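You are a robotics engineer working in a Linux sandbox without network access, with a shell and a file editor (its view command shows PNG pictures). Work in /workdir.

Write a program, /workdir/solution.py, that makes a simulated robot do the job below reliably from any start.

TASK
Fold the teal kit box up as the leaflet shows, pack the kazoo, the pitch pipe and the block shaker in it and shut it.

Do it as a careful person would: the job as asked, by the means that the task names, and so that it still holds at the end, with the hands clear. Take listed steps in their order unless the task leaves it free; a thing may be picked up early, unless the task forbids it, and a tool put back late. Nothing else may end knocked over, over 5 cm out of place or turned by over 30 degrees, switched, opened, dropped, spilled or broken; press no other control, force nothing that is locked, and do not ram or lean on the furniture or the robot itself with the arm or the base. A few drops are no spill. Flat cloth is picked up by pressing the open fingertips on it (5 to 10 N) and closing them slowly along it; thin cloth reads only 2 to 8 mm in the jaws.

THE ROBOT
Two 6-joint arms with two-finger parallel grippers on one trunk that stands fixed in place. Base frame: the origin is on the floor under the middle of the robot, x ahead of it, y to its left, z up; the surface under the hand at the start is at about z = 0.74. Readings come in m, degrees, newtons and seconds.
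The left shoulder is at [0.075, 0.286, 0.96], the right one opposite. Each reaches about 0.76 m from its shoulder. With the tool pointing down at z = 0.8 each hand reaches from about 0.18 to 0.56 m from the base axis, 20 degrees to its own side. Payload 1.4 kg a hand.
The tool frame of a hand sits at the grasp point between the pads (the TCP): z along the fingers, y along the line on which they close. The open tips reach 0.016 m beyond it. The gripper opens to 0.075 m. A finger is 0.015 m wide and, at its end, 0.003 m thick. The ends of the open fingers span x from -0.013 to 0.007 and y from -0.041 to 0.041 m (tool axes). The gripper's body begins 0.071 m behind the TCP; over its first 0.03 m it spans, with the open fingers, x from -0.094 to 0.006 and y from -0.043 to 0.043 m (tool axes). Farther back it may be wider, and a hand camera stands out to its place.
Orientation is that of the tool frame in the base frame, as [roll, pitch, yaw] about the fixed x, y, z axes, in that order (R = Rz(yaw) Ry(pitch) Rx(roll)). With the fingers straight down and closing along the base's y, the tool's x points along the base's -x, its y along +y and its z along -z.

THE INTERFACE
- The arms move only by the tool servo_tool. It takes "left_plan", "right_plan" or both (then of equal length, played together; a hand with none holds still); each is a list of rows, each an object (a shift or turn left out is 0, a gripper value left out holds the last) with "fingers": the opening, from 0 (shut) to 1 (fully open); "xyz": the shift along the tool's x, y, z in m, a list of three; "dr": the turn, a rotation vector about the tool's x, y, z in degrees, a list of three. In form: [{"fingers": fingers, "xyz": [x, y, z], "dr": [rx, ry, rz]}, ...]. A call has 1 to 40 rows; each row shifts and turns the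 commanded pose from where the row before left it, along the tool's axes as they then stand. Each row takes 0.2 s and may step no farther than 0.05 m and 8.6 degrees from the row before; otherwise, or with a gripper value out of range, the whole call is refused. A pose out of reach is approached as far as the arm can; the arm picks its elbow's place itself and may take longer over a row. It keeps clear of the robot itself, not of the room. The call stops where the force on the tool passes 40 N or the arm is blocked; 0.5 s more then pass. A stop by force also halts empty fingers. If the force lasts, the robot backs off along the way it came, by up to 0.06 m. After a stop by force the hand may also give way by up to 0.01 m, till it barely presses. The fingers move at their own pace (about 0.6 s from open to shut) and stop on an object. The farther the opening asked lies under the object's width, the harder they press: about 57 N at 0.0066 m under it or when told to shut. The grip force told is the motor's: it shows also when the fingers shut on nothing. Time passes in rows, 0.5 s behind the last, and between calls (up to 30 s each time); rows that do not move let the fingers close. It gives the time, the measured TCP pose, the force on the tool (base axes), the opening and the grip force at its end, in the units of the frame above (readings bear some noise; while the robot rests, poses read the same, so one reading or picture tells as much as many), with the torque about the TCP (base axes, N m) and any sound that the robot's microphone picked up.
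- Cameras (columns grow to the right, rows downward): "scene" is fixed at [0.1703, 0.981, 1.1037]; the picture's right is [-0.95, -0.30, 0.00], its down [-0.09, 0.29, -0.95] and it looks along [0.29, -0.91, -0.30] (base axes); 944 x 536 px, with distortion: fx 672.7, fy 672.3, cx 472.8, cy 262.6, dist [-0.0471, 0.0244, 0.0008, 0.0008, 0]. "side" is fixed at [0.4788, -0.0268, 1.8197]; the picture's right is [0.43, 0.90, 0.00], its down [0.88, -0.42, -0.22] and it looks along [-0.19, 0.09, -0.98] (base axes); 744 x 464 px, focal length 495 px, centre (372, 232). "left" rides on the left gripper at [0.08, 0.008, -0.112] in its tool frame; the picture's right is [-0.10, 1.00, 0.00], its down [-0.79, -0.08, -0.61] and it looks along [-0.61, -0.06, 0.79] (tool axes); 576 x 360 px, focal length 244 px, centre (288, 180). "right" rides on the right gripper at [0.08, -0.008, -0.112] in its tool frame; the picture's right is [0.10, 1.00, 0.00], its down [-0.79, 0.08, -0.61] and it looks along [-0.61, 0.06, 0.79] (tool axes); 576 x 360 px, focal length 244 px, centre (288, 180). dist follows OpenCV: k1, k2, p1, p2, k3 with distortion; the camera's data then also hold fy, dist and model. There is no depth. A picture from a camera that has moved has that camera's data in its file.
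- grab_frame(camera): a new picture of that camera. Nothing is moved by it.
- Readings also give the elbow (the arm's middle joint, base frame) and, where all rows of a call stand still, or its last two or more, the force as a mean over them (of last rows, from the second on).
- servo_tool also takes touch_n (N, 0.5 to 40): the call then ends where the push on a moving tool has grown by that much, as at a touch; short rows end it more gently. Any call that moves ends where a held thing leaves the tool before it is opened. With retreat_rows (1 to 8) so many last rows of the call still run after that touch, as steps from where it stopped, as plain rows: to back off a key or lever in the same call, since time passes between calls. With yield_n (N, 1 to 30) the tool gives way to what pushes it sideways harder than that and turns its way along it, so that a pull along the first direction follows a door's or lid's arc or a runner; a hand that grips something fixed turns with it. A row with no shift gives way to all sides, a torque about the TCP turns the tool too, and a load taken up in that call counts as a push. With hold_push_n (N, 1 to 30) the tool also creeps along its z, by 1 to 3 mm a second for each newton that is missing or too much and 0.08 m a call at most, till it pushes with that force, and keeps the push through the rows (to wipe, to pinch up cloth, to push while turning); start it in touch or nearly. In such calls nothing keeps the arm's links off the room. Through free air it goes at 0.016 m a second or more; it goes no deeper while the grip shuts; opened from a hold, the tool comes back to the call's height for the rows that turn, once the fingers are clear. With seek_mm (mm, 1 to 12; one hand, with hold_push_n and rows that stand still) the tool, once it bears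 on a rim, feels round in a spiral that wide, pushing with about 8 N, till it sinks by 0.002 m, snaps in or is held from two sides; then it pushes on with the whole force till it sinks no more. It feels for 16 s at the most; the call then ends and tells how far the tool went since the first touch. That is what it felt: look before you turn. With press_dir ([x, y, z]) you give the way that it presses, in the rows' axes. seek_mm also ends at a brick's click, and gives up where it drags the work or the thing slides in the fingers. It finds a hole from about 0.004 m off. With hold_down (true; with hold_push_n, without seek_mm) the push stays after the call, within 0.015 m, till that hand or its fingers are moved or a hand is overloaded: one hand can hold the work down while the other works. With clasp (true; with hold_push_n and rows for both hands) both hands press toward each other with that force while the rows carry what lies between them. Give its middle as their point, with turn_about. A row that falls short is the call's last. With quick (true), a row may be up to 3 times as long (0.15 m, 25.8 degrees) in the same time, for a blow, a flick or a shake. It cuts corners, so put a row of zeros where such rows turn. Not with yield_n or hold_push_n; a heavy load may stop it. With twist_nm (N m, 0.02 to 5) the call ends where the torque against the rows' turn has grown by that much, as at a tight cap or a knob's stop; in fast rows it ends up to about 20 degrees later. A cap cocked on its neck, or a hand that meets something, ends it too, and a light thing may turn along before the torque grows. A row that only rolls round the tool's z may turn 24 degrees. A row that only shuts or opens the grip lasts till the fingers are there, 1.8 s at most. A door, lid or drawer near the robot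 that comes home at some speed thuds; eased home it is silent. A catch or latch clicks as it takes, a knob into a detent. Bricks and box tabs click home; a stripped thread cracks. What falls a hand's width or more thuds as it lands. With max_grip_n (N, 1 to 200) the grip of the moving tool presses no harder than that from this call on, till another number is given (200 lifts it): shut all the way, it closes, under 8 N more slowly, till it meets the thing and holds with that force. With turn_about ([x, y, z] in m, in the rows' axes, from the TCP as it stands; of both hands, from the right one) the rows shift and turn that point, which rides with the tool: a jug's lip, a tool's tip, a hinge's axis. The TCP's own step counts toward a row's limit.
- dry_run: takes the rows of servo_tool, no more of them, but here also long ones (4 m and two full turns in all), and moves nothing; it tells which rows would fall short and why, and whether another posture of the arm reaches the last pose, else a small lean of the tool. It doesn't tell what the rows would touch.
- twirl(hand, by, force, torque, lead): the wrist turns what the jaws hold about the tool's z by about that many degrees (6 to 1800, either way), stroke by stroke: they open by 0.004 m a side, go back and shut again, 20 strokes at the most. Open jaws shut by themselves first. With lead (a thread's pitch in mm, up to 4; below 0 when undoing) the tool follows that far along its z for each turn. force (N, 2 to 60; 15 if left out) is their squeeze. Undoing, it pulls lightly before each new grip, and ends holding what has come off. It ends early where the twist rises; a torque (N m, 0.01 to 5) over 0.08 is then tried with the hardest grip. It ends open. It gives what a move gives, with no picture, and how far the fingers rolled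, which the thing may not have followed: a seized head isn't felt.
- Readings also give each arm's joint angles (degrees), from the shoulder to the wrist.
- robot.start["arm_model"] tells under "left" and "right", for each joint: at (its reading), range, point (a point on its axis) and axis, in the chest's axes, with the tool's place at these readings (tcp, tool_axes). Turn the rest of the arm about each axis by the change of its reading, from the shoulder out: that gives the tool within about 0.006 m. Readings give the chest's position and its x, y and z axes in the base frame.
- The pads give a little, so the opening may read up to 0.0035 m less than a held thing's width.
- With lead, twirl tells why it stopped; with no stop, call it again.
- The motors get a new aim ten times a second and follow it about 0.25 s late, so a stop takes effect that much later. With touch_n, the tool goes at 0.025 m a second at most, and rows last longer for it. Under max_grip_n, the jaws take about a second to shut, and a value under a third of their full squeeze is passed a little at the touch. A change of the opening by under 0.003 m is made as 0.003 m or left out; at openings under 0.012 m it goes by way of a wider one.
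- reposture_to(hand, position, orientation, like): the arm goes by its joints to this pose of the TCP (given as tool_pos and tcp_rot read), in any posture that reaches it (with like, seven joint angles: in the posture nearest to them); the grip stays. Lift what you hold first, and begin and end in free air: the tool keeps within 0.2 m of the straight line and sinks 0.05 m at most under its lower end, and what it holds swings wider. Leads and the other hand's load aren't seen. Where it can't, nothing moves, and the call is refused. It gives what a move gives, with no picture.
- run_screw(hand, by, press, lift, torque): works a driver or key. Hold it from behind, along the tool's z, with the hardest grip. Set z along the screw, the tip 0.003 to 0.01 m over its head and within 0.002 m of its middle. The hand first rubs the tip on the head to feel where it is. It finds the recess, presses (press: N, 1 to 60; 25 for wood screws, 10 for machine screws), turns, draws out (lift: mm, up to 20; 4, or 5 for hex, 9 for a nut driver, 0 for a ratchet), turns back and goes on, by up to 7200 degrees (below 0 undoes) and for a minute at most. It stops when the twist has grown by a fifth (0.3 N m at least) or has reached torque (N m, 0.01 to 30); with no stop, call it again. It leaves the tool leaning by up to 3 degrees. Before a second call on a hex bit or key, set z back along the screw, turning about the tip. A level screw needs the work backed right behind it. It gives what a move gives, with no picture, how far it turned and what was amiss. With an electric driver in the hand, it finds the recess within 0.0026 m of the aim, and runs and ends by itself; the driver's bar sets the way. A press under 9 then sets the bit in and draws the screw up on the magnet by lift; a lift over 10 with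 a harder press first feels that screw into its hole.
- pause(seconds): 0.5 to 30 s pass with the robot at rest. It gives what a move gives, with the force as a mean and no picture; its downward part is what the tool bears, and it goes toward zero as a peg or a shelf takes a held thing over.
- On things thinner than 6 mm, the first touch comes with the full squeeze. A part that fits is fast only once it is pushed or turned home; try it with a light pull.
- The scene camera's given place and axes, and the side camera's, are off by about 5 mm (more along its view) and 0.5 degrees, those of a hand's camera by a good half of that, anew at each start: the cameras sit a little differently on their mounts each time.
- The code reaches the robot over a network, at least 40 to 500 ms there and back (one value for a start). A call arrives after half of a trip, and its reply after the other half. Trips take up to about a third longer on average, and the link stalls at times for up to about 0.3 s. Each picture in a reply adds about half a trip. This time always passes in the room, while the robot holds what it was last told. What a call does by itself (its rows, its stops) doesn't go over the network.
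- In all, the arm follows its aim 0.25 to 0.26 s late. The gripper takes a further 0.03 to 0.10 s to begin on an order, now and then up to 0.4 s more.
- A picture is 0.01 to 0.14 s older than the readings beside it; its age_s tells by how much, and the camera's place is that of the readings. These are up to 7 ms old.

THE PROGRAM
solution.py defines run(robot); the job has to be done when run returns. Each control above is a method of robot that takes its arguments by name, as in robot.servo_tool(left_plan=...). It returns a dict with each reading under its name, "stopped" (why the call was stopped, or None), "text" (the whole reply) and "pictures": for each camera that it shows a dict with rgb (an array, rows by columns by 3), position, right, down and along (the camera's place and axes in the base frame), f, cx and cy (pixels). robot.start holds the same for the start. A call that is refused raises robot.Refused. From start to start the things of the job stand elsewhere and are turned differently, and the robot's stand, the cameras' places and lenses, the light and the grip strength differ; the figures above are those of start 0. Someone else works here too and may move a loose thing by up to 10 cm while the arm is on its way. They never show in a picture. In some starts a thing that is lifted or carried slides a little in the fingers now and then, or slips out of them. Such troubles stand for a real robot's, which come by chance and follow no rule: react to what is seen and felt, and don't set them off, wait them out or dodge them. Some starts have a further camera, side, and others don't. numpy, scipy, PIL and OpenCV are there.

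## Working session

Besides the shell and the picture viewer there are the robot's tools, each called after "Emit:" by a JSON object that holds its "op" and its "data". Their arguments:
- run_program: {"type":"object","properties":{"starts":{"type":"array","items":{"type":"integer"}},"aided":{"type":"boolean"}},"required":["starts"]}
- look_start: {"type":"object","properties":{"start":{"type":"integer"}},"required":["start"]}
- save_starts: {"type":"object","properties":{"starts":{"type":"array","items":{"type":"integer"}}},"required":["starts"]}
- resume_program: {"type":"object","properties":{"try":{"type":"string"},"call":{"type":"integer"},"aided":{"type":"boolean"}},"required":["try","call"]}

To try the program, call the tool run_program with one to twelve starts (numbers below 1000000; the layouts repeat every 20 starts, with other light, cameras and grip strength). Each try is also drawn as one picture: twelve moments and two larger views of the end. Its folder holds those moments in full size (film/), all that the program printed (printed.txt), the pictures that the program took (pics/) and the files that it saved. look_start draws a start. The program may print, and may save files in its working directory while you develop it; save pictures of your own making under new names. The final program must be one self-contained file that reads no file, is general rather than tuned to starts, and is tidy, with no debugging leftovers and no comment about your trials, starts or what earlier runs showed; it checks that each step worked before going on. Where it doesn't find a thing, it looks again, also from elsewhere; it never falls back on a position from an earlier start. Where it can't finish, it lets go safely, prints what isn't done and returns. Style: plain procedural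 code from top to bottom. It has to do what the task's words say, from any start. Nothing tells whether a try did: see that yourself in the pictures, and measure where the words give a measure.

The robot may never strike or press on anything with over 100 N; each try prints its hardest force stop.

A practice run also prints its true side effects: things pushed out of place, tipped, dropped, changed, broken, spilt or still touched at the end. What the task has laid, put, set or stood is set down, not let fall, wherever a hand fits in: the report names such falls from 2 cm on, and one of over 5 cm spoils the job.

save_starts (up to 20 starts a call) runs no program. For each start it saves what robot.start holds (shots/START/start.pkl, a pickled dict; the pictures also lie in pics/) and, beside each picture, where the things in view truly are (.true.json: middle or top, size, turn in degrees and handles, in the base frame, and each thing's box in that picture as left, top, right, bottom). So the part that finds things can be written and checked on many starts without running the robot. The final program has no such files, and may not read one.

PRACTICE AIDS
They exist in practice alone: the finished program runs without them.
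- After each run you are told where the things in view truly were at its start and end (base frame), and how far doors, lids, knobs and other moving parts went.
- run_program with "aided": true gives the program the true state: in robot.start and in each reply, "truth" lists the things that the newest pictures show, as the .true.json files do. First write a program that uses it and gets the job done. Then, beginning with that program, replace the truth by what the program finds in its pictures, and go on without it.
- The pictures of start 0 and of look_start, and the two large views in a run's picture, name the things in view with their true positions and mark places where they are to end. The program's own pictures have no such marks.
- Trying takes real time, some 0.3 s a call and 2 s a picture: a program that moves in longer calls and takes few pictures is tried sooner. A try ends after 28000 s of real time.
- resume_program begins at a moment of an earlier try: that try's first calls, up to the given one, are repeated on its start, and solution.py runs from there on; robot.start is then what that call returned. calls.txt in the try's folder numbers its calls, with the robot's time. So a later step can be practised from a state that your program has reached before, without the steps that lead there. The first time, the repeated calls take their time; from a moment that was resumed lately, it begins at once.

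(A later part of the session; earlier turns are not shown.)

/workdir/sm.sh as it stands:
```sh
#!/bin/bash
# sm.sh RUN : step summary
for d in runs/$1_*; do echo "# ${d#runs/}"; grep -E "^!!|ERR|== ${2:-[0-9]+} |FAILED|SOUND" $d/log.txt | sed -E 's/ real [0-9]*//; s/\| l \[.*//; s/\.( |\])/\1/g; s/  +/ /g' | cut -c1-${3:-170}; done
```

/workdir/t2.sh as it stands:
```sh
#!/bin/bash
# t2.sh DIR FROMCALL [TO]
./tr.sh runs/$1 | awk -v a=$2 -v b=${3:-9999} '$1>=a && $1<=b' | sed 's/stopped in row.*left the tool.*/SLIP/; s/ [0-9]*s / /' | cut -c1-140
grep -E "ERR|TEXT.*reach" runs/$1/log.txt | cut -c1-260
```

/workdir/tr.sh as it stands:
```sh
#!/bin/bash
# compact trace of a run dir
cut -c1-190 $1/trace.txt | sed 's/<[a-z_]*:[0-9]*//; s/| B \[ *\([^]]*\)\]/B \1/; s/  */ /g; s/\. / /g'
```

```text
truly, at the start (base frame, m): teal kit box middle [0.482, 0.163, 0.741], turned 24.0 degrees; kazoo middle [0.415, -0.082, 0.753], turned -4.0 degrees; teal kit box inside top [0.482, 0.164, 0.743], turned 24.0 degrees; pitch pipe middle [0.545, -0.192, 0.749], turned -105.0 degrees; block shaker middle [0.706, -0.078, 0.755], turned 180.0 degrees; teal kit box left back ear middle [0.343, 0.219, 0.741], turned to 0.0 degrees (shut 90.0, open 0.0); teal kit box left side middle [0.387, 0.12, 0.741], turned to 0.0 degrees (shut 90.0, open 0.0); teal kit box left lid wing middle [0.307, 0.321, 0.741], turned to 0.0 degrees (shut 90.0, open 0.0); teal kit box back wall middle [0.437, 0.262, 0.741], turned to -0.0 degrees (shut 90.0, open 0.0); teal kit box left front ear middle [0.433, 0.018, 0.741], turned to -0.0 degrees (shut 90.0, open 0.0); teal kit box lid middle [0.395, 0.357, 0.741], turned to 0.0 degrees (shut 90.0, open 0.0); teal kit box front wall middle [0.527,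 0.063, 0.741], turned to -0.0 degrees (shut 90.0, open 0.0); teal kit box wall top middle [0.538, 0.039, 0.741], turned to -0.0 degrees (shut 90.0, open 0.0); teal kit box right back ear middle [0.532, 0.304, 0.741], turned to 0.0 degrees (shut 90.0, open 0.0); teal kit box right side middle [0.577, 0.206, 0.741], turned to 0.0 degrees (shut 90.0, open 0.0); teal kit box inner wall middle [0.548, 0.016, 0.741], turned to 0.0 degrees (shut 90.0, open 0.0)
truly, at the end (base frame, m): teal kit box middle [0.372, 0.045, 0.741], turned -4.0 degrees; kazoo middle [0.336, 0.043, 0.756], turned 85.0 degrees; teal kit box inside top [0.373, 0.047, 0.743], turned -4.0 degrees; pitch pipe middle [0.394, 0.009, 0.752], turned -31.0 degrees; block shaker middle [0.398, 0.077, 0.758], turned -94.0 degrees; blue patch lead middle [0.415, -0.457, 0.743]; blue patch plug middle [0.395, -0.562, 0.747], turned 111.0 degrees; blue patch plug middle [0.435, -0.562, 0.747], turned 12.0 degrees; yellow patch lead middle [0.495, -0.457, 0.743]; yellow patch plug middle [0.475, -0.562, 0.747], turned 171.0 degrees; yellow patch plug middle [0.515, -0.562, 0.747], turned 14.0 degrees; red patch lead middle [0.575, -0.457, 0.743]; teal kit box left back ear middle [0.322, 0.132, 0.764], turned to 89.3 degrees (shut 90.0, open 0.0); red patch plug middle [0.555, -0.562, 0.747], turned 128.0 degrees; teal kit box back wall middle [0.378, 0.133, 0.764], turned to 87.1 degrees (shut 90.0, open 0.0); teal kit box right back ear middle [0.434, 0.125, 0.764], turned to 89.3 degrees (shut 90.0, open 0.0)
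truly, parts that move: teal kit box left back ear turns from 90 (shut) to 0 (open) degrees: 0 at the start, 0 to 144.1 on the way, 89.3 at the end; teal kit box left side turns from 90 (shut) to 0 (open) degrees: 0 at the start, 0 to 130.2 on the way, 89.1 at the end; teal kit box left lid wing turns from 90 (shut) to 0 (open) degrees: 0 at the start, 0 to 120.7 on the way, 88.4 at the end; teal kit box back wall turns from 90 (shut) to 0 (open) degrees: -0 at the start, -0.1 to 90.6 on the way, 87.1 at the end; teal kit box left front ear turns from 90 (shut) to 0 (open) degrees: -0 at the start, -0 to 142.4 on the way, 89.6 at the end; teal kit box lid turns from 90 (shut) to 0 (open) degrees: 0 at the start, -0.1 to 92.4 on the way, 92.4 at the end; teal kit box front wall turns from 90 (shut) to 0 (open) degrees: -0 at the start, -0.2 to 91.6 on the way, 89.4 at the end; teal kit box wall top turns from 90 (shut) to 0 (open) degrees: -0 at the start, -1.6 to 80.1 on the way, 79.8 at the end

start 29: the program ran to its end; ended at 1742 s after 656 calls; force stops 0; side effects: none; picture: runs/099_start29/film.png
truly, at the start (base frame, m): teal kit box middle [0.392, -0.092, 0.741], turned -8.0 degrees; kazoo middle [0.24, -0.278, 0.753], turned 141.0 degrees; teal kit box inside top [0.393, -0.09, 0.743], turned -8.0 degrees; pitch pipe middle [0.529, -0.315, 0.749], turned 5.0 degrees; block shaker middle [0.327, -0.362, 0.755], turned -92.0 degrees; teal kit box left side middle [0.289, -0.078, 0.741], turned to 0.0 degrees (shut 90.0, open 0.0); teal kit box left back ear middle [0.304, 0.03, 0.741], turned to 0.0 degrees (shut 90.0, open 0.0); teal kit box inner wall middle [0.371, -0.251, 0.741], turned to 0.0 degrees (shut 90.0, open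 0.0); teal kit box wall top middle [0.374, -0.226, 0.741], turned to -0.0 degrees (shut 90.0, open 0.0); teal kit box left front ear middle [0.274, -0.189, 0.741], turned to -0.0 degrees (shut 90.0, open 0.0); teal kit box front wall middle [0.378, -0.2, 0.741], turned to -0.0 degrees (shut 90.0, open 0.0); teal kit box back wall middle [0.407, 0.016, 0.741], turned to -0.0 degrees (shut 90.0, open 0.0); teal kit box left lid wing middle [0.328, 0.135, 0.741], turned to 0.0 degrees (shut 90.0, open 0.0); teal kit box right front ear middle [0.48, -0.217, 0.741], turned to -0.0 degrees (shut 90.0, open 0.0); teal kit box lid middle [0.421, 0.119, 0.741], turned to 0.0 degrees (shut 90.0, open 0.0); teal kit box right side middle [0.496, -0.106, 0.741], turned to 0.0 degrees (shut 90.0, open 0.0)
truly, at the end (base frame, m): teal kit box middle [0.373, 0.049, 0.741], turned -2.0 degrees; kazoo middle [0.336, 0.052, 0.756], turned -92.0 degrees; pitch pipe middle [0.396, 0.008, 0.752], turned 97.0 degrees; block shaker middle [0.397, 0.087, 0.758], turned 88.0 degrees; yellow patch lead middle [0.345, -0.557, 0.743]; blue patch lead middle [0.265, -0.557, 0.743]; red patch lead middle [0.425, -0.557, 0.743]; yellow patch lead middle [0.505, -0.557, 0.743]; yellow patch plug middle [0.325, -0.662, 0.747], turned 171.0 degrees; blue patch plug middle [0.285, -0.662, 0.747], turned 12.0 degrees; yellow patch plug middle [0.365, -0.662, 0.747], turned 14.0 degrees; blue patch plug middle [0.245, -0.662, 0.747], turned 111.0 degrees; red patch plug middle [0.405, -0.662, 0.747], turned 128.0 degrees; teal kit box left back ear middle [0.319, 0.134, 0.764], turned to 89.3 degrees (shut 90.0, open 0.0); red patch plug middle [0.445, -0.662, 0.747], turned 130.0 degrees; teal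 kit box back wall middle [0.376, 0.136, 0.764], turned to 87.1 degrees (shut 90.0, open 0.0)
truly, parts that move: teal kit box left side turns from 90 (shut) to 0 (open) degrees: 0 at the start, 0 to 134.1 on the way, 89 at the end; teal kit box left back ear turns from 90 (shut) to 0 (open) degrees: 0 at the start, -0.1 to 144 on the way, 89.3 at the end; teal kit box inner wall turns from 90 (shut) to 0 (open) degrees: 0 at the start, 0 to 125.3 on the way, 98.4 at the end; teal kit box wall top turns from 90 (shut) to 0 (open) degrees: -0 at the start, -1.7 to 81.1 on the way, 80.5 at the end; teal kit box left front ear turns from 90 (shut) to 0 (open) degrees: -0 at the start, -0.1 to 140 on the way, 89.6 at the end; teal kit box front wall turns from 90 (shut) to 0 (open) degrees: -0 at the start, -0.1 to 90.7 on the way, 89.4 at the end; teal kit box back wall turns from 90 (shut) to 0 (open) degrees: -0 at the start, -0.1 to 90.6 on the way, 87.1 at the end; teal kit box left lid wing turns from 90 (shut) to 0 (open) degrees: 0 at the start, 0 to 146.8 on the way, 87.4 at the end

start 39: the program ran to its end; ended at 2074 s after 706 calls; force stops 0; side effects: none; picture: runs/099_start39/film.png
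truly, at the start (base frame, m): teal kit box middle [0.486, 0.101, 0.741], turned -1.0 degrees; kazoo middle [0.383, -0.263, 0.753], turned 102.0 degrees; teal kit box inside top [0.486, 0.103, 0.743], turned -1.0 degrees; pitch pipe middle [0.653, -0.277, 0.749], turned 177.0 degrees; block shaker middle [0.598, -0.159, 0.755], turned 72.0 degrees; teal kit box left front ear middle [0.379, -0.008, 0.741], turned to -0.0 degrees (shut 90.0, open 0.0); teal kit box inner wall middle [0.482, -0.06, 0.741], turned to 0.0 degrees (shut 90.0, open 0.0); teal kit box left side middle [0.382, 0.104, 0.741], turned to 0.0 degrees (shut 90.0, open 0.0); teal kit box wall top middle [0.483, -0.034, 0.741], turned to -0.0 degrees (shut 90.0, open 0.0); teal kit box front wall middle [0.483, -0.008, 0.741], turned to -0.0 degrees (shut 90.0, open 0.0); teal kit box left back ear middle [0.384, 0.212, 0.741], turned to 0.0 degrees (shut 90.0, open 0.0); teal kit box right front ear middle [0.587, -0.013, 0.741], turned to -0.0 degrees (shut 90.0, open 0.0); teal kit box back wall middle [0.488, 0.21, 0.741], turned to -0.0 degrees (shut 90.0, open 0.0); teal kit box left lid wing middle [0.397, 0.319, 0.741], turned to 0.0 degrees (shut 90.0, open 0.0); blue patch lead middle [0.415, -0.557, 0.743]; teal kit box right side middle [0.59, 0.099, 0.741], turned to 0.0 degrees (shut 90.0, open 0.0)
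truly, at the end (base frame, m): teal kit box middle [0.376, 0.048, 0.741], turned -3.0 degrees; kazoo middle [0.338, 0.056, 0.756], turned -94.0 degrees; teal kit box inside top [0.376, 0.049, 0.743], turned -3.0 degrees; pitch pipe middle [0.4, 0.011, 0.752], turned -99.0 degrees; block shaker middle [0.403, 0.078, 0.758], turned 88.0 degrees; blue patch lead middle [0.415, -0.557, 0.743]; yellow patch lead middle [0.495, -0.557, 0.743]; blue patch plug middle [0.395, -0.662, 0.747], turned 111.0 degrees; blue patch plug middle [0.435, -0.662, 0.747], turned 12.0 degrees; teal kit box left back ear middle [0.324, 0.134, 0.764], turned to 89.3 degrees (shut 90.0, open 0.0); teal kit box back wall middle [0.381, 0.135, 0.764], turned to 87.1 degrees (shut 90.0, open 0.0); yellow patch plug middle [0.475, -0.662, 0.747], turned 171.0 degrees; red patch lead middle [0.575, -0.557, 0.743]; teal kit box right back ear middle [0.436, 0.128, 0.764], turned to 89.4 degrees (shut 90.0, open 0.0); yellow patch plug middle [0.515, -0.662, 0.747], turned 14.0 degrees; red patch plug middle [0.555, -0.662, 0.747], turned 128.0 degrees
truly, parts that move: teal kit box left front ear turns from 90 (shut) to 0 (open) degrees: -0 at the start, -0.3 to 138.3 on the way, 89.6 at the end; teal kit box inner wall turns from 90 (shut) to 0 (open) degrees: 0 at the start, 0 to 143.8 on the way, 98.7 at the end; teal kit box left side turns from 90 (shut) to 0 (open) degrees: 0 at the start, 0 to 134.3 on the way, 89 at the end; teal kit box wall top turns from 90 (shut) to 0 (open) degrees: -0 at the start, -1.5 to 80.6 on the way, 80.3 at the end; teal kit box front wall turns from 90 (shut) to 0 (open) degrees: -0 at the start, -0.1 to 90.6 on the way, 89.4 at the end; teal kit box left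 back ear turns from 90 (shut) to 0 (open) degrees: 0 at the start, -0.3 to 145.3 on the way, 89.3 at the end; teal kit box right front ear turns from 90 (shut) to 0 (open) degrees: -0 at the start, -0 to 146.9 on the way, 89.6 at the end; teal kit box back wall turns from 90 (shut) to 0 (open) degrees: -0 at the start, -0.1 to 90.6 on the way, 87.1 at the end
```

```bash
cd /workdir; ./sm.sh 099 12 200; grep -h "LID" runs/099_*/log.txt
```

```text
# 099_start1
 SOUND heard: click, click
[756 2060s] == 12 shut | BW87 nBE89 IW99 fBE89 nS89 WT80 L92 fS90 FW90 nW94 nFE90 fW93 fFE90 LF87 | box [374 52 -3]
!! The box is folded, packed and shut.
# 099_start11
 SOUND heard: click, click
[694 1963s] == 12 shut | nS89 FW89 nFE90 WT81 BW87 nBE89 fS89 IW98 fFE90 fBE89 L92 nW94 fW90 LF87 | box [374 47 -3]
!! The box is folded, packed and shut.
# 099_start13
 SOUND heard: click, click
[611 1846s] == 12 shut | nS89 FW89 nFE90 WT81 IW98 BW87 fS90 nBE89 fFE90 fBE89 L92 nW96 fW92 LF87 | box [382 52 -2]
!! The box is folded, packed and shut.
# 099_start14
 SOUND heard: click, click
!! Trying to fold the lid's wings and flap up: a move was cut short (row 1 steps farther than a row can; nothing moved).
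[359 1024s] FAILED | nS89 nFE90 FW90 nBE94 WT79 fBE82 fS90 fFE90 IW100 | box [353 49 -1] 
[681 1997s] == 12 shut | nS89 nFE90 FW90 nBE90 WT79 BW87 fBE89 fS89 L92 nW92 fW91 LF87 fFE90 IW100 | box [375 47 -3]
!! The box is folded, packed and shut.
# 099_start15
 SOUND heard: click, click
[839 2236s] == 12 shut | nS89 nFE90 nBE89 FW89 BW87 WT82 fS89 IW98 fFE90 fBE89 nW90 L92 fW90 LF87 | box [372 48 -3]
!! The box is folded, packed and shut.
# 099_start24
 SOUND heard: click, click
[675 1862s] == 12 shut | nS89 nBE89 BW87 nW89 nFE90 L92 FW89 WT80 fS90 fBE89 IW99 fW89 fFE90 LF87 | box [373 52 -2]
!! The box is folded, packed and shut.
# 099_start25
 SOUND heard: click, click
!! Trying to pack the instruments: the right hand cannot reach [0.256, -0.138, 0.777].
[725 1724s] FAILED | fS89 FW89 fFE90 WT80 BW38 nS89 fBE89 IW99 nFE90 nBE86 fW90 nW92 LF53 | box [380 45 -2] 
!! Trying to pack the instruments: the right hand cannot reach [0.256, -0.138, 0.777].
[869 1812s] FAILED | fS89 FW89 fFE90 WT80 BW38 nS89 fBE89 IW99 nFE90 nBE86 fW90 nW92 LF53 | box [380 45 -2] 
!! Trying to pack the instruments: the right hand cannot reach [0.256, -0.138, 0.777].
[998 1896s] FAILED | fS89 FW89 fFE90 WT80 BW38 nS89 fBE89 IW99 nFE90 nBE86 fW90 nW92 LF53 | box [380 45 -2] 
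!! Trying to pack the instruments: the pitch pipe is out of reach.
[1273 1954s] FAILED | fS89 FW89 fFE90 WT80 BW38 nS89 fBE89 IW99 nFE90 nBE86 fW90 nW92 LF53 | box [380 45 -2] 
!! Not done: pack the instruments; shut the lid.
# 099_start26
 SOUND heard: click, click
[695 1821s] == 12 shut | nBE89 nS89 nW88 BW87 nFE90 L92 FW89 WT80 fBE89 fS89 IW99 fW89 LF87 fFE90 | box [372 45 -4]
!! The box is folded, packed and shut.
# 099_start29
 SOUND heard: click, click
[655 1742s] == 12 shut | nS89 nBE89 IW98 WT80 nFE90 FW89 BW87 nW87 fFE90 L92 fS89 fBE89 fW91 LF87 | box [373 49 -2]
!! The box is folded, packed and shut.
# 099_start3
!! Trying to lock the inner wall: INJECTED.
[345 827s] FAILED | nS87 IW122 FW90 nFE90 WT42 nBE87 fS90 fFE90 fBE84 | box [354 52 -2] 
 SOUND heard: click, click
!! Trying to fold the lid's wings and flap up: the left hand cannot reach [0.327, 0.277, 0.754].
[527 1321s] FAILED | nS89 IW98 FW89 nFE90 WT81 nBE86 fS90 fFE90 fBE84 nW116 fW94 | box [379 43 -5] 
!! The left hand is not clear: the left hand cannot reach [0.327, 0.277, 0.754].
!! Trying to pack the instruments: a move was cut short (stopped in row 6 (right hand): the held thing left the tool; the commanded pose is now the measured one).
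[730 1760s] FAILED | nS89 IW98 FW89 nFE90 WT81 BW38 nBE87 fS90 fFE90 fBE89 nW93 fW92 LF52 | box [373 46 -2] 
!! The right hand is not clear: an instrument slipped from the fingers.
[834 2009s] == 12 shut | nS89 IW98 FW89 nFE90 WT81 BW87 nBE89 fS90 fFE90 fBE89 L92 nW92 fW92 LF87 | box [375 52 -2]
!! The box is folded, packed and shut.
# 099_start39
!! Trying to fold the sides up: the left hand cannot reach [0.289, 0.109, 0.753].
[130 372s] FAILED | nS112 fS74 | box [372 103 -1] 
!! The left hand is not clear: the left hand cannot reach [0.289, 0.109, 0.753].
 SOUND heard: click, click
!! Trying to pack the instruments: the fingers missed the kazoo.
[572 1710s] FAILED | nFE90 IW99 nS89 WT80 FW89 nBE86 fFE90 BW38 nW93 fS90 fBE86 fW89 LF54 | box [375 44 -3] 
[705 2073s] == 12 shut | nFE90 IW99 nS89 WT80 FW89 nBE89 fFE90 BW87 nW92 fS90 L92 fBE89 fW89 LF87 | box [376 48 -3]
!! The box is folded, packed and shut.
# 099_start7
 SOUND heard: click, click
!! INJECTED
!! Trying to shut the lid: the box does not look as it should.
[644 1936s] FAILED | IW99 WT80 fS89 nS89 BW70 FW89 fFE90 fBE90 nBE88 nFE90 L48 fW87 nW93 LF54 | box [374 36 -3] 
!! Trying to shut the lid: the box does not look as it should.
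[666 1968s] FAILED | IW99 WT80 fS89 nS89 BW70 FW89 fFE90 fBE90 nBE88 nFE90 L48 fW87 nW93 LF54 | box [374 36 -3] 
[728 2166s] == 12 shut | IW99 WT80 fS89 nS89 BW87 FW89 fFE90 fBE89 nBE89 nFE90 L92 fW88 nW92 LF87 | box [372 38 -4]
!! The box is folded, packed and shut.
  743 LID open 1 true 1.6 LF88
  756 LID open 1 true 0.5 LF87
  681 LID open 2 true 2.0 LF88
  694 LID open 2 true 0.7 LF87
  598 LID open 2 true 1.8 LF88
  611 LID open 2 true 0.6 LF87
  668 LID open 2 true 2.8 LF89
  681 LID open 2 true 0.6 LF87
  826 LID open 1 true 1.3 LF88
  839 LID open 1 true 0.7 LF87
  662 LID open 2 true 0.7 LF87
  675 LID open 2 true 0.5 LF87
  682 LID open 2 true 1.8 LF88
  695 LID open 2 true 0.5 LF87
  642 LID open 1 true 2.0 LF88
  655 LID open 1 true 0.7 LF87
  821 LID open 2 true 1.4 LF88
  834 LID open 2 true 0.5 LF87
  692 LID open 2 true 1.8 LF88
  705 LID open 2 true 0.8 LF87
  633 LID open 113 true 61.3 LF54
  655 LID open 113 true 61.3 LF54
  677 LID open 113 true 61.3 LF54
  715 LID open 2 true 1.9 LF88
  728 LID open 2 true 0.6 LF87
```

```bash
cd /workdir && grep -E "TEXT|spot|==|!!" runs/099_start25/log.txt | cut -c1-260 | head -60; ./t2.sh 099_start25 560 730 | head -80
```

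```text
  29 spot pitch n2 [ 236. -125.    0.] true [ 234. -122.  150.    9.    0.]
  29 spot kazoo n2 None true [ 502. -173.   23.   13.    0.]
  29 spot block n2 [545. -50. 156.] true [548. -45. 154.  15.   0.]
  31 spot pitch n3 [ 236. -125.    0.] true [ 234. -122.  150.    9.    0.]
  31 spot kazoo n3 None true [ 502. -173.   23.   13.    0.]
  31 spot block n3 [543.5 -50.  150. ] true [548. -45. 154.  15.   0.]
  34 spot pitch n4 [ 236. -125.    0.] true [ 234. -122.  150.    9.    0.]
  34 spot kazoo n4 None true [ 502. -173.   23.   13.    0.]
  34 spot block n4 [546.5 -47.  153. ] true [548. -45. 154.  15.   0.]
  37 spot pitch n5 [ 236. -125.    0.] true [ 234. -122.  150.    9.    0.]
  37 spot kazoo n5 [ 500.5 -177.   207. ] true [ 502. -173.   23.   13.    0.]
  37 spot block n5 [546.5 -47.  153. ] true [548. -45. 154.  15.   0.]
[37 79s real 99] == 0 get_bearings |  | box [290. 202.  29.]
  39 spot block n1 [544.  -43.5 153. ] true [548. -45. 154.  15.   0.]
[56 123s real 129] == 1 make_room |  | box [290. 202.  29.]
   TEXT stops so far: 1, the hardest at 40 N / stopped in row 26 (left hand): the force on the tool passed its limit at 40 N (the readings are from after the stop); the commanded pose is now the measured one
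[217 536s real 564] == 2 raise_sides | fS75 nS77 | box [365. 104.   1.]
[245 628s real 660] == 3 fold_front_ears | fS72 fFE84 nS72 nFE84 | box [365. 104.   1.]
[280 727s real 766] == 4 fold_back_ears | fS73 fFE84 nS78 fBE84 nFE84 nBE86 | box [365. 104.   1.]
[320 847s real 883] == 5 crease_inner_wall | fS76 fFE84 WT1 nS78 fBE83 IW78 nFE84 nBE85 | box [365. 124.   0.]
[353 931s real 972] == 6 raise_front_wall | fS90 FW51 fFE87 nS77 fBE83 IW31 nFE84 nBE85 | box [357.  55.   0.]
   TEXT stops so far: 1, the hardest at 40 N / stopped in row 7 (right hand): the held thing left the tool; the commanded pose is now the measured one
[384 992s real 1056] == 7 lock_front_wall | fS90 FW89 fFE90 WT81 nS89 fBE83 IW98 nFE90 nBE85 | box [357.  55.   0.]
   TEXT stops so far: 1, the hardest at 40 N / stopped in row 2 (left hand): the held thing left the tool; the commanded pose is now the measured one
   TEXT stops so far: 1, the hardest at 40 N / stopped in row 4 (left hand): the held thing left the tool; the commanded pose is now the measured one
[567 1534s real 1638] == 8 raise_wings_and_flap | fS89 FW89 fFE90 WT80 nS89 fBE83 IW99 nFE90 nBE85 fW90 nW92 LF66 | box [380.  41.  -2.]
[583 1585s real 1692] == 9 square_back_ears | fS89 FW91 fFE90 WT80 nS89 fBE89 IW99 nFE91 nBE85 fW90 nW92 LF66 | box [380.  42.  -2.]
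[604 1654s real 1789] == 10 raise_back_wall | fS89 FW89 fFE90 WT80 BW38 nS89 fBE89 IW99 nFE90 nBE86 fW90 nW92 LF53 | box [380.  45.  -2.]
  608 spot pitch n1 [262.  122.2   0. ] true [ 234. -122.  150.    9.    0.]
  618 spot pitch n2 [ 228.5 -125.     0. ] true [ 234. -122.  150.    9.    0.]
  640 spot pitch n1 [ 241. -108.    0.] true [ 234. -122.  150.    9.    0.]
  645 spot pitch n1 [ 235.5 -118.     0. ] true [ 234. -122.  150.    9.    0.]
  675 spot pitch n1 None true [ 234. -122.  150.    9.    0.]
  680 spot pitch n2 [ 228.5 -123.5    0. ] true [ 234. -122.  150.    9.    0.]
  704 spot pitch n1 [ 239.5 -108.     0. ] true [ 234. -122.  150.    9.    0.]
  711 spot pitch n1 [ 235.5 -118.     0. ] true [ 234. -122.  150.    9.    0.]
!! Trying to pack the instruments: the right hand cannot reach [0.256, -0.138, 0.777].
  753 spot pitch n1 None true [ 234. -122.  150.    9.    0.]
  758 spot pitch n2 [ 230.  -123.5    0. ] true [ 234. -122.  150.    9.    0.]
  782 spot pitch n1 [ 239.5 -108.     0. ] true [ 234. -122.  150.    9.    0.]
  789 spot pitch n1 [ 235.5 -118.     0. ] true [ 234. -122.  150.    9.    0.]
  819 spot pitch n1 None true [ 234. -122.  150.    9.    0.]
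  824 spot pitch n2 [ 231.5 -126.5    0. ] true [ 234. -122.  150.    9.    0.]
  848 spot pitch n1 [ 239.5 -108.     0. ] true [ 234. -122.  150.    9.    0.]
  855 spot pitch n1 [ 235.5 -118.     0. ] true [ 234. -122.  150.    9.    0.]
!! Trying to pack the instruments: the right hand cannot reach [0.256, -0.138, 0.777].
  881 spot pitch n1 [264.1 132.5   0. ] true [ 234. -122.  150.    9.    0.]
  890 spot pitch n2 [ 231.5 -125.     0. ] true [ 234. -122.  150.    9.    0.]
  914 spot pitch n1 [ 241. -108.    0.] true [ 234. -122.  150.    9.    0.]
  919 spot pitch n1 [ 235.5 -118.     0. ] true [ 234. -122.  150.    9.    0.]
  949 spot pitch n1 None true [ 234. -122.  150.    9.    0.]
  953 spot pitch n2 [ 231.5 -123.5    0. ] true [ 234. -122.  150.    9.    0.]
  977 spot pitch n1 [ 239.5 -108.     0. ] true [ 234. -122.  150.    9.    0.]
  984 spot pitch n1 [ 235.5 -118.     0. ] true [ 234. -122.  150.    9.    0.]
!! Trying to pack the instruments: the right hand cannot reach [0.256, -0.138, 0.777].
  1010 spot pitch n1 [263.9 141.2   0. ] true [ 234. -122.  150.    9.    0.]
  1020 spot pitch n2 [ 231.5 -125.     0. ] true [ 234. -122.  150.    9.    0.]
  1044 spot pitch n1 None true [ 234. -122.  150.    9.    0.]
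  1051 spot pitch n3 [147.5 -33.5   0. ] true [ 234. -122.  150.    9.    0.]
!! Trying to pack the instruments: the pitch pipe is out of reach.
560 pinch:1049 | B 380 41 -2 
561 pinch:1050 | B 380 41 -2 
562 pinch:1051 | LF66 B 380 41 -2 | l[ -0 299.2 72.3] g71.2/0 F[-2 -0 -1.] 
563 travel:245 | B 380 41 -2 | l[ 0.6 276.2 81.8] g75.2/0 F[ 3 2 -2.] 
565 insist:274 | B 380 41 -2 | r[2.8 1.1 3.5] g0.0/40 F[-1 -2 2.] 
566 insist:274 | B 380 41 -2 | r[ 3.6 0.5 92 ] g0.0/41 F[ 0 -1 -2.] 
567 travel:245 | B 380 41 -2 | r[ -38.2 -467.7 240.4] g0.0/41 F[ 1 -0 -1.] 
569 travel:245 | B 380 41 -2 | l[ 1.3 100.9 110.8] g75.2/0 F[ 1 1 -0.] 
571 travel:245 | B 380 41 -2 | r[ 3.6 -80.5 122.4] g0.0/41 F[-2 -0 1.] 
572 hold_down:403 | B 380 41 -2 | r[ 1.2 -79 59.9] g0.0/40 F[ 1 -0 1.] 
573 settle:320 | B 380 41 -2 | r[ -0.6 -78.9 55.5] g0.0/41 F[ 1 -0 1.] 
574 hold_down:405 | FW91 nFE91 B 380 42 -2 | r[ -0.8 -78.9 46.3] g0.0/41 F[-1 -2 17.] 
575 travel:245 | B 380 42 -2 | l[ 58.8 120.4 68.1] g0.0/39 F[-1 -1 -1.] 
576 sweep_ear:1087 | B 380 42 -2 | l[ 59.8 120.9 21.4] g0.0/38 F[-1 -1 1.] 
577 sweep_ear:1088 | fBE149 B 380 42 -2 | l[59.6 60.4 18.8] g0.0/38 F[-3 2 0.] 
578 sweep_ear:1089 | B 380 42 -2 
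579 sweep_ear:1090 | fBE89 B 380 42 -2 | l[ 56.1 106.9 19.4] g0.0/38 F[-0 -1 -0.] 
580 insist:274 | B 380 42 -2 | l[ 56.1 106.8 19.3] g0.0/38 F[-1 0 0.] 
581 insist:274 | B 380 42 -2 | l[ 55 107.1 74.7] g0.0/38 F[-1 0 -2.] 
582 travel:245 | B 380 42 -2 | l[ 1.9 100.7 110.8] g75.2/0 F[ 3 -2 0.] 
585 travel:245 | B 380 42 -2 | l[ -0.2 249.1 150.2] g75.2/0 F[ 1 -0 -2.] 
587 insist:274 | B 380 42 -2 | r[ -3 -80.1 50.1] g0.0/41 F[-2 -1 4.] 
588 insist:274 | FW89 nFE90 B 380 43 -2 | r[ -3.8 -81.4 76.2] g0.0/41 F[ 1 0 -1.] 
589 travel:245 | B 380 43 -2 | r[ -0.3 -19.9 77.5] g0.0/41 F[-3 -2 -1.] 
590 hold_down:403 | B 380 43 -2 | r[ 0.2 -18.5 13.2] g0.0/41 F[-1 -2 2.] 
591 hold_down:405 | B 380 43 -2 | r[ -1.4 -21.1 -0.7] g0.0/40 F[-1 -2 19.] 
592 travel:245 | B 380 43 -2 | l[ 0.3 317.2 59.3] g50.0/0 F[0 0 2.] 
593 raise_back_wall:1336 | B 380 43 -2 | l[ -1 305.1 25.6] g36.0/0 F[-1 1 1.] 
594 raise_back_wall:1338 | B 380 43 -2 | l[ -1.2 298.9 12.2] g22.0/0 F[ 0 -0 2.] 
595 close_on:328 | LF68 B 380 43 -2 | l[ -2.3 298.4 10 ] g2.4/27 F[-1 1 1.] 
596 close_on:328 | B 380 43 -2 | l[ -2.3 298.4 10 ] g2.4/27 F[-1 1 2.] 
597 raise_back_wall:1341 | L11 LF35 B 379 44 -1 | l[ -2.7 187.4 193.2] g2.4/27 F[-0 2 -5.] 
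598 raise_back_wall:1341 | BW82 L9 LF23 B 379 44 -1 | l[ -0.5 87.4 219.3] g2.4/27 F[-4 6 -5.] 
599 raise_back_wall:1342 | B 379 44 -1 
600 raise_back_wall:1343 | BW38 LF53 B 380 45 -2 | l[ -0.8 223 208.3] g44.8/0 F[-0 1 -1.] 
601 travel:245 | L-0 B 380 45 -2 | l[ -1.2 250 149.8] g74.8/0 F[-4 -0 -2.] 
603 insist:274 | B 380 45 -2 | r[ -0.7 -20.5 3.7] g0.0/42 F[-2 -3 2.] 
604 insist:274 | B 380 45 -2 | r[ 0.5 -22.3 88.6] g0.0/41 F[ 0 -0 -2.] 
606 travel:245 | B 380 45 -2 | l[-67.8 371.3 242.8] g11.2/0 F[ 1 -1 -0.] 
607 travel:245 | B 380 45 -2 | r[ 0.3 -20.9 128.1] g75.2/0 F[-1 -2 -3.] 
612 travel:245 | B 380 45 -2 | r[-129.8 44.3 79.7] g75.2/0 F[ 1 -1 0.] 
615 travel:245 | B 380 45 -2 | r[ -26.7 -331.8 200.3] g75.2/0 F[3 1 1.] 
617 travel:245 | B 380 45 -2 | r[ 31 -359.6 198 ] g75.2/0 F[-6 -1 -2.] 
639 travel:245 | B 380 45 -2 | r[-131.7 -205.2 82.8] g75.2/0 F[ 2 -0 -0.] 
644 travel:245 | B 380 45 -2 | r[-148.4 -186.2 77.1] g75.2/0 F[-3 -3 -0.] 
674 travel:245 | B 380 45 -2 | r[-100.1 -206.2 63.1] g75.2/0 F[-3 -1 -0.] 
677 travel:245 | B 380 45 -2 | r[ -27.3 -330.2 202.4] g75.2/0 F[4 1 1.] 
679 travel:245 | B 380 45 -2 | r[ 30.9 -359.2 197.8] g75.2/0 F[-3 -1 0.] 
703 travel:245 | B 380 45 -2 | r[-131.6 -204 83.8] g75.2/0 F[ 3 1 -0.] 
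710 travel:245 | B 380 45 -2 | r[-145.6 -180.2 77.9] g75.2/0 F[-1 -2 0.] 
727 insist:274 | B 380 45 -2 | r[-145.5 -180 78 ] g75.2/0 F[-0 -2 -0.] 
729 insist:274 | B 380 45 -2 | r[-144 -179.3 121.2] g75.2/0 F[-1 -1 -2.] 
730 travel:245 | B 380 45 -2 | r[ -44.4 -470.3 240.8] g0.0/40 F[-1 1 -2.] 
```

```bash
cd /workdir && ./t2.sh 099_start14 352 362; echo; ./t2.sh 099_start3 515 531; grep TEXT runs/099_start3/log.txt | cut -c1-250; echo; ./t2.sh 099_start39 120 135;  grep TEXT runs/099_start39/log.txt | cut -c1-250
```

```text
352 insist:274 | B 353 49 -1 | r[-74.2 -95.8 96.4] g29.7/0 F[-0 -1 -2.] 
353 travel:245 | B 353 49 -1 | r[ -49.2 -483.8 203.8] g0.0/40 F[ 3 -1 1.] 
354 insist:274 | B 353 49 -1 | l[86.8 40.2 7.5] g24.5/0 F[2 0 1.] 
355 insist:274 | B 353 49 -1 | l[ 85.1 94.5 107.4] g24.5/0 F[-1 -1 -2.] 
356 travel:245 | B 353 49 -1 | l[-35.8 369.5 239.6] g0.0/36 F[ 1 -0 -2.] 
358 travel:245 | B 353 49 -1 | l[-10.3 71.3 139.4] g74.9/0 F[-1 1 0.] 
361 insist:274 | B 353 49 -1 | r[ -54.7 -484 203.4] g0.0/39 F[ 2 -0 2.] 
   TEXT right hand out of reach, approached as far as the arm can: row 1 (row 1: the arm can't take that pose from this posture; short by 0.0 m and 9.0 degrees)

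515 pinch:1049 | B 377 43 -5 
516 pinch:1050 | B 377 43 -5 
517 pinch:1051 | nW63 B 377 43 -5 | l[-76.5 225.5 75.4] g75.1/0 F[ 4 -0 -1.] 
518 travel:245 | B 377 43 -5 | l[-68.6 226.7 80.2] g75.1/0 F[-3 -1 -0.] 
520 pinch:1027 | B 377 43 -5 | l[-77.5 225.1 8.5] g67.0/0 F[1 1 1.] 
521 pinch:1030 | B 377 43 -5 | l[-78.5 224.4 0.1] g66.8/0 F[-1 0 17.] 
522 pinch:1039 | B 377 43 -5 | l[-69.3 225.7 0.5] g47.7/0 F[-2 -0 20.] 
523 pinch:1042 | nW89 B 377 43 -5 | l[-63.6 224.9 14.2] g47.2/0 F[-1 0 19.] 
524 pinch:1045 | nW111 B 377 43 -5 | l[-61.2 224.9 9.8] g31.3/0 F[-2 -0 19.] 
525 pinch:1047 | nW113 B 377 43 -5 | l[-61.1 225 9.8] g30.4/0 F[-1 -1 19.] 
526 pinch:1048 | nW116 B 379 43 -5 | l[-70.6 227.2 14.4] g8.5/2 F[1 1 3.] SLIP
527 pinch:1048 | B 379 43 -5 | r[ 1.7 -5 -0.2] g0.0/39 F[ 1 1 16.] 
529 insist:274 | B 379 43 -5 | r[ 1.4 -2.2 2.7] g0.0/38 F[3 2 1.] 
530 insist:274 | B 379 43 -5 | r[ -2.3 -2.8 114.3] g0.0/39 F[-0 -1 -3.] 
531 travel:245 | B 380 43 -5 | r[ -14.9 -465.1 249 ] g0.0/39 F[2 0 2.] 
   TEXT stopped in row 8 (right hand): the held thing left the tool; the commanded pose is now the measured one
   TEXT stopped in row 6 (right hand): the held thing left the tool; the commanded pose is now the measured one
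   TEXT stopped in row 8 (right hand): the held thing left the tool; the commanded pose is now the measured one
   TEXT stopped in row 4 (right hand): the held thing left the tool; the commanded pose is now the measured one
   TEXT stopped in row 2 (left hand): the held thing left the tool; the commanded pose is now the measured one
   TEXT stopped in row 6 (right hand): the held thing left the tool; the commanded pose is now the measured one

123 pinch:1027 | B 368 100 -2 | l[-89.8 0.7 7.5] g74.7/0 F[-2 1 2.] 
124 pinch:1030 | B 368 100 -2 | l[-92.1 2.1 -3.4] g74.7/0 F[-1 -1 14.] 
125 pinch:1039 | nS54 B 368 100 -2 | l[-82.6 2.7 -3.9] g52.5/3 F[-3 1 18.] 
126 pinch:1042 | nS92 B 368 100 -2 | l[-74.4 4.1 11.5] g46.5/0 F[-4 -0 18.] 
127 pinch:1045 | nS115 B 368 100 -2 | l[-69.5 4.3 6.3] g28.2/0 F[-2 -1 19.] 
128 pinch:1047 | nS118 B 368 100 -2 | l[-68.6 4.5 6.1] g26.7/0 F[-2 -3 19.] 
129 pinch:1048 | nS112 B 372 103 -1 | l[-80.4 7.9 13 ] g12.6/0 F[ 1 -1 3.] SLIP
130 pinch:1048 | B 372 103 -1 | r[ -3.4 -141.3 -2.3] g0.0/38 F[ 1 -0 15.] 
132 insist:274 | B 372 103 -1 | r[ -3.7 -138.7 0.5] g0.0/38 F[ 0 -0 0.] 
133 insist:274 | B 372 103 -1 | r[ -7 -138.3 116.5] g0.0/39 F[ 0 -0 -2.] 
134 travel:245 | B 373 103 -1 | r[ -41.8 -516.9 244.4] g0.0/39 F[ 1 2 -2.] 
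135 travel:245 | nS71 B 389 108 1 | l[ -4.1 69 132.7] g75.0/0 F[ 4 -1 1.] 
   TEXT stopped in row 1 (left hand): the held thing left the tool; the commanded pose is now the measured one
   TEXT stopped in row 5 (right hand): the held thing left the tool; the commanded pose is now the measured one
   TEXT stopped in row 6 (right hand): the held thing left the tool; the commanded pose is now the measured one
   TEXT stopped in row 8 (right hand): the held thing left the tool; the commanded pose is now the measured one
   TEXT stopped in row 4 (right hand): the held thing left the tool; the commanded pose is now the measured one
```

```bash
cd /workdir && grep -n "" runs/099_start25/trace.txt | sed -n '/:617 /,/:677 /p' | cut -c1-230 | head -70; ls runs/099_start25/ runs/099_start25/v
```

```text
476:617 1677s travel:245<look_down_on:887 |  | B [380.  45.  -2.] | r[  31.  -359.6  198. ] g75.2/0 F[-6. -1. -2.] 
477:   dry grip_on right hand would fall short: row 8, 9 (row 8: the arm would meet the robot's body; short by 0.003 m and 1.0 degrees; no clear posture reaches the last pose from here; it 
478:   dry grip_on right hand would fall short: row 9 (row 9: the arm would meet the robot's body; short by 0.033 m and 7.0 degrees; no clear posture reaches the last pose from here; it doe
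479:   dry grip_on right hand would fall short: row 8, 9 (row 8: the arm would meet the robot's body; short by 0.011 m and 2.0 degrees; no clear posture reaches the last pose from here; it 
480:   dry grip_on right hand would fall short: row 9 (row 9: the arm would meet the robot's body; short by 0.026 m and 5.0 degrees; no clear posture reaches the last pose from here; it doe
481:   dry grip_on right hand would fall short: row 8, 9 (row 8: the arm would meet the robot's body; short by 0.016 m and 3.0 degrees; no clear posture reaches the last pose from here; it 
482:   dry grip_on right hand would fall short: row 9 (row 9: the arm would meet the robot's body; short by 0.018 m and 4.0 degrees; no clear posture reaches the last pose from here; it doe
483:   dry grip_on right hand would fall short: row 9 (row 9: the arm would meet the robot's body; short by 0.021 m and 2.0 degrees; no clear posture reaches the last pose from here; it doe
484:   dry grip_on right hand would fall short: row 9 (row 9: the arm would meet the robot's body; short by 0.013 m and 1.0 degrees; no clear posture reaches the last pose from here; it doe
485:   dry grip_on right hand would fall short: row 8, 9 (row 8: the arm would meet the robot's body; short by 0.021 m and 4.0 degrees; no clear posture reaches the last pose from here)
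486:   dry grip_on right hand would fall short: row 9 (row 9: the arm would meet the robot's body; short by 0.025 m and 7.0 degrees; no clear posture reaches the last pose from here; it doe
487:   dry grip_on right hand would fall short: row 9 (row 9: the arm would meet the robot's body; short by 0.009 m and 2.0 degrees; no clear posture reaches the last pose from here; it doe
488:   dry grip_on right hand would fall short: row 9 (row 9: the arm would meet the robot's body; short by 0.012 m and 1.0 degrees; no clear posture reaches the last pose from here; it doe
489:   dry grip_on right hand would fall short: row 9 (row 9: the arm would meet the robot's body; short by 0.013 m and 1.0 degrees; no clear posture reaches the last pose from here; it doe
490:   dry grip_on right hand would fall short: row 8, 9 (row 8: the arm would meet the robot's body; short by 0.026 m and 5.0 degrees; no clear posture reaches the last pose from here)
491:   dry grip_on right hand would fall short: row 9 (row 9: the arm would meet the robot's body; short by 0.009 m and 2.0 degrees; no clear posture reaches the last pose from here; it doe
492:   dry grip_on right hand would fall short: row 8, 9 (row 8: the arm would meet the robot's body; short by 0.011 m and 2.0 degrees; no clear posture reaches the last pose from here; it 
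493:   dry grip_on right hand would fall short: row 8, 9 (row 8: the arm would meet the robot's body; short by 0.025 m and 7.0 degrees; no clear posture reaches the last pose from here; it 
494:639 1686s travel:245<hover_over:1396 |  | B [380.  45.  -2.] | r[-131.7 -205.2   82.8] g75.2/0 F[ 2. -0. -0.] 
495:644 1689s travel:245<hover_over:1396 |  | B [380.  45.  -2.] | r[-148.4 -186.2   77.1] g75.2/0 F[-3. -3. -0.] 
496:   dry grip_on right hand would fall short: row 6, 7, 8, 9 (row 6: the arm would meet the robot's body; short by 0.009 m and 8.0 degrees; no clear posture reaches the last pose from her
497:   dry grip_on right hand would fall short: row 6, 7, 8, 9 (row 6: the arm would meet the robot's body; short by 0.005 m and 5.0 degrees; no clear posture reaches the last pose from her
498:   dry grip_on right hand would fall short: row 5, 6, 7, 8, 9 (row 5: the arm would meet the robot's body; short by 0.004 m and 4.0 degrees; no clear posture reaches the last pose from 
499:   dry grip_on right hand would fall short: row 7, 8, 9 (row 7: the arm would meet the robot's body; short by 0.008 m and 9.0 degrees; no clear posture reaches the last pose from here; 
500:   dry grip_on right hand would fall short: row 5, 6, 7, 8, 9 (row 5: the arm would meet the robot's body; short by 0.007 m and 3.0 degrees; no clear posture reaches the last pose from 
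501:   dry grip_on right hand would fall short: row 5, 6, 7, 8, 9 (row 5: the arm would meet the robot's body; short by 0.007 m and 6.0 degrees; no clear posture reaches the last pose from 
502:   dry grip_on right hand would fall short: row 8, 9 (row 8: the arm would meet the robot's body; short by 0.008 m and 6.0 degrees; no clear posture reaches the last pose from here; it 
503:   dry grip_on right hand would fall short: row 8, 9 (row 8: the arm would meet the robot's body; short by 0.009 m and 10.0 degrees; no clear posture reaches the last pose from here; it
504:   dry grip_on right hand would fall short: row 8, 9 (row 8: the arm would meet the robot's body; short by 0.005 m and 1.0 degrees; no clear posture reaches the last pose from here; it 
505:   dry grip_on right hand would fall short: row 5, 6, 7, 8, 9 (row 5: the arm would meet the robot's body; short by 0.008 m and 3.0 degrees; no clear posture reaches the last pose from 
506:   dry grip_on right hand would fall short: row 5, 6, 7, 8, 9 (row 5: the arm would meet the robot's body; short by 0.009 m and 8.0 degrees; no clear posture reaches the last pose from 
507:   dry grip_on right hand would fall short: row 8, 9 (row 8: the arm would meet the robot's body; short by 0.003 m and 2.0 degrees; no clear posture reaches the last pose from here; it 
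508:   dry grip_on right hand would fall short: row 6, 7, 8, 9 (row 6: the arm would meet the robot's body; short by 0.009 m and 8.0 degrees; no clear posture reaches the last pose from her
509:   dry grip_on right hand would fall short: row 6, 7, 8, 9 (row 6: the arm would meet the robot's body; short by 0.005 m and 5.0 degrees; no clear posture reaches the last pose from her
510:   dry grip_on right hand would fall short: row 5, 6, 7, 8, 9 (row 5: the arm would meet the robot's body; short by 0.004 m and 4.0 degrees; no clear posture reaches the last pose from 
511:   dry grip_on right hand would fall short: row 7, 8, 9 (row 7: the arm would meet the robot's body; short by 0.008 m and 9.0 degrees; no clear posture reaches the last pose from here; 
512:   dry grip_on right hand would fall short: row 5, 6, 7, 8, 9 (row 5: the arm would meet the robot's body; short by 0.007 m and 3.0 degrees; no clear posture reaches the last pose from 
513:   dry grip_on right hand would fall short: row 5, 6, 7, 8, 9 (row 5: the arm would meet the robot's body; short by 0.007 m and 6.0 degrees; no clear posture reaches the last pose from 
514:   dry grip_on right hand would fall short: row 8, 9 (row 8: the arm would meet the robot's body; short by 0.008 m and 6.0 degrees; no clear posture reaches the last pose from here; it 
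515:   dry grip_on right hand would fall short: row 8, 9 (row 8: the arm would meet the robot's body; short by 0.009 m and 10.0 degrees; no clear posture reaches the last pose from here; it
516:   dry grip_on right hand would fall short: row 8, 9 (row 8: the arm would meet the robot's body; short by 0.005 m and 1.0 degrees; no clear posture reaches the last pose from here; it 
517:   dry grip_on right hand would fall short: row 5, 6, 7, 8, 9 (row 5: the arm would meet the robot's body; short by 0.008 m and 3.0 degrees; no clear posture reaches the last pose from 
518:   dry grip_on right hand would fall short: row 5, 6, 7, 8, 9 (row 5: the arm would meet the robot's body; short by 0.009 m and 8.0 degrees; no clear posture reaches the last pose from 
519:   dry grip_on right hand would fall short: row 8, 9 (row 8: the arm would meet the robot's body; short by 0.003 m and 2.0 degrees; no clear posture reaches the last pose from here; it 
520:674 1701s travel:245<hover_over:1396 |  | B [380.  45.  -2.] | r[-100.1 -206.2   63.1] g75.2/0 F[-3. -1. -0.] 
521:677 1708s travel:245<look_down_on:887 |  | B [380.  45.  -2.] | r[ -27.3 -330.2  202.4] g75.2/0 F[4. 1. 1.] 
runs/099_start25/:
c
calls.txt
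film
film.png
log.txt
pics
printed.txt
solution.py
st_0.pkl
st_1.pkl
st_10.pkl
st_2.pkl
st_3.pkl
st_4.pkl
st_5.pkl
st_6.pkl
st_7.pkl
st_8.pkl
st_9.pkl
trace.txt
v

runs/099_start25/v:
1274_failed.png
385_lock_front_wall.png
568_raise_wings_and_flap.png
584_square_back_ears.png
605_raise_back_wall.png
726_failed.png
870_failed.png
999_failed.png
```

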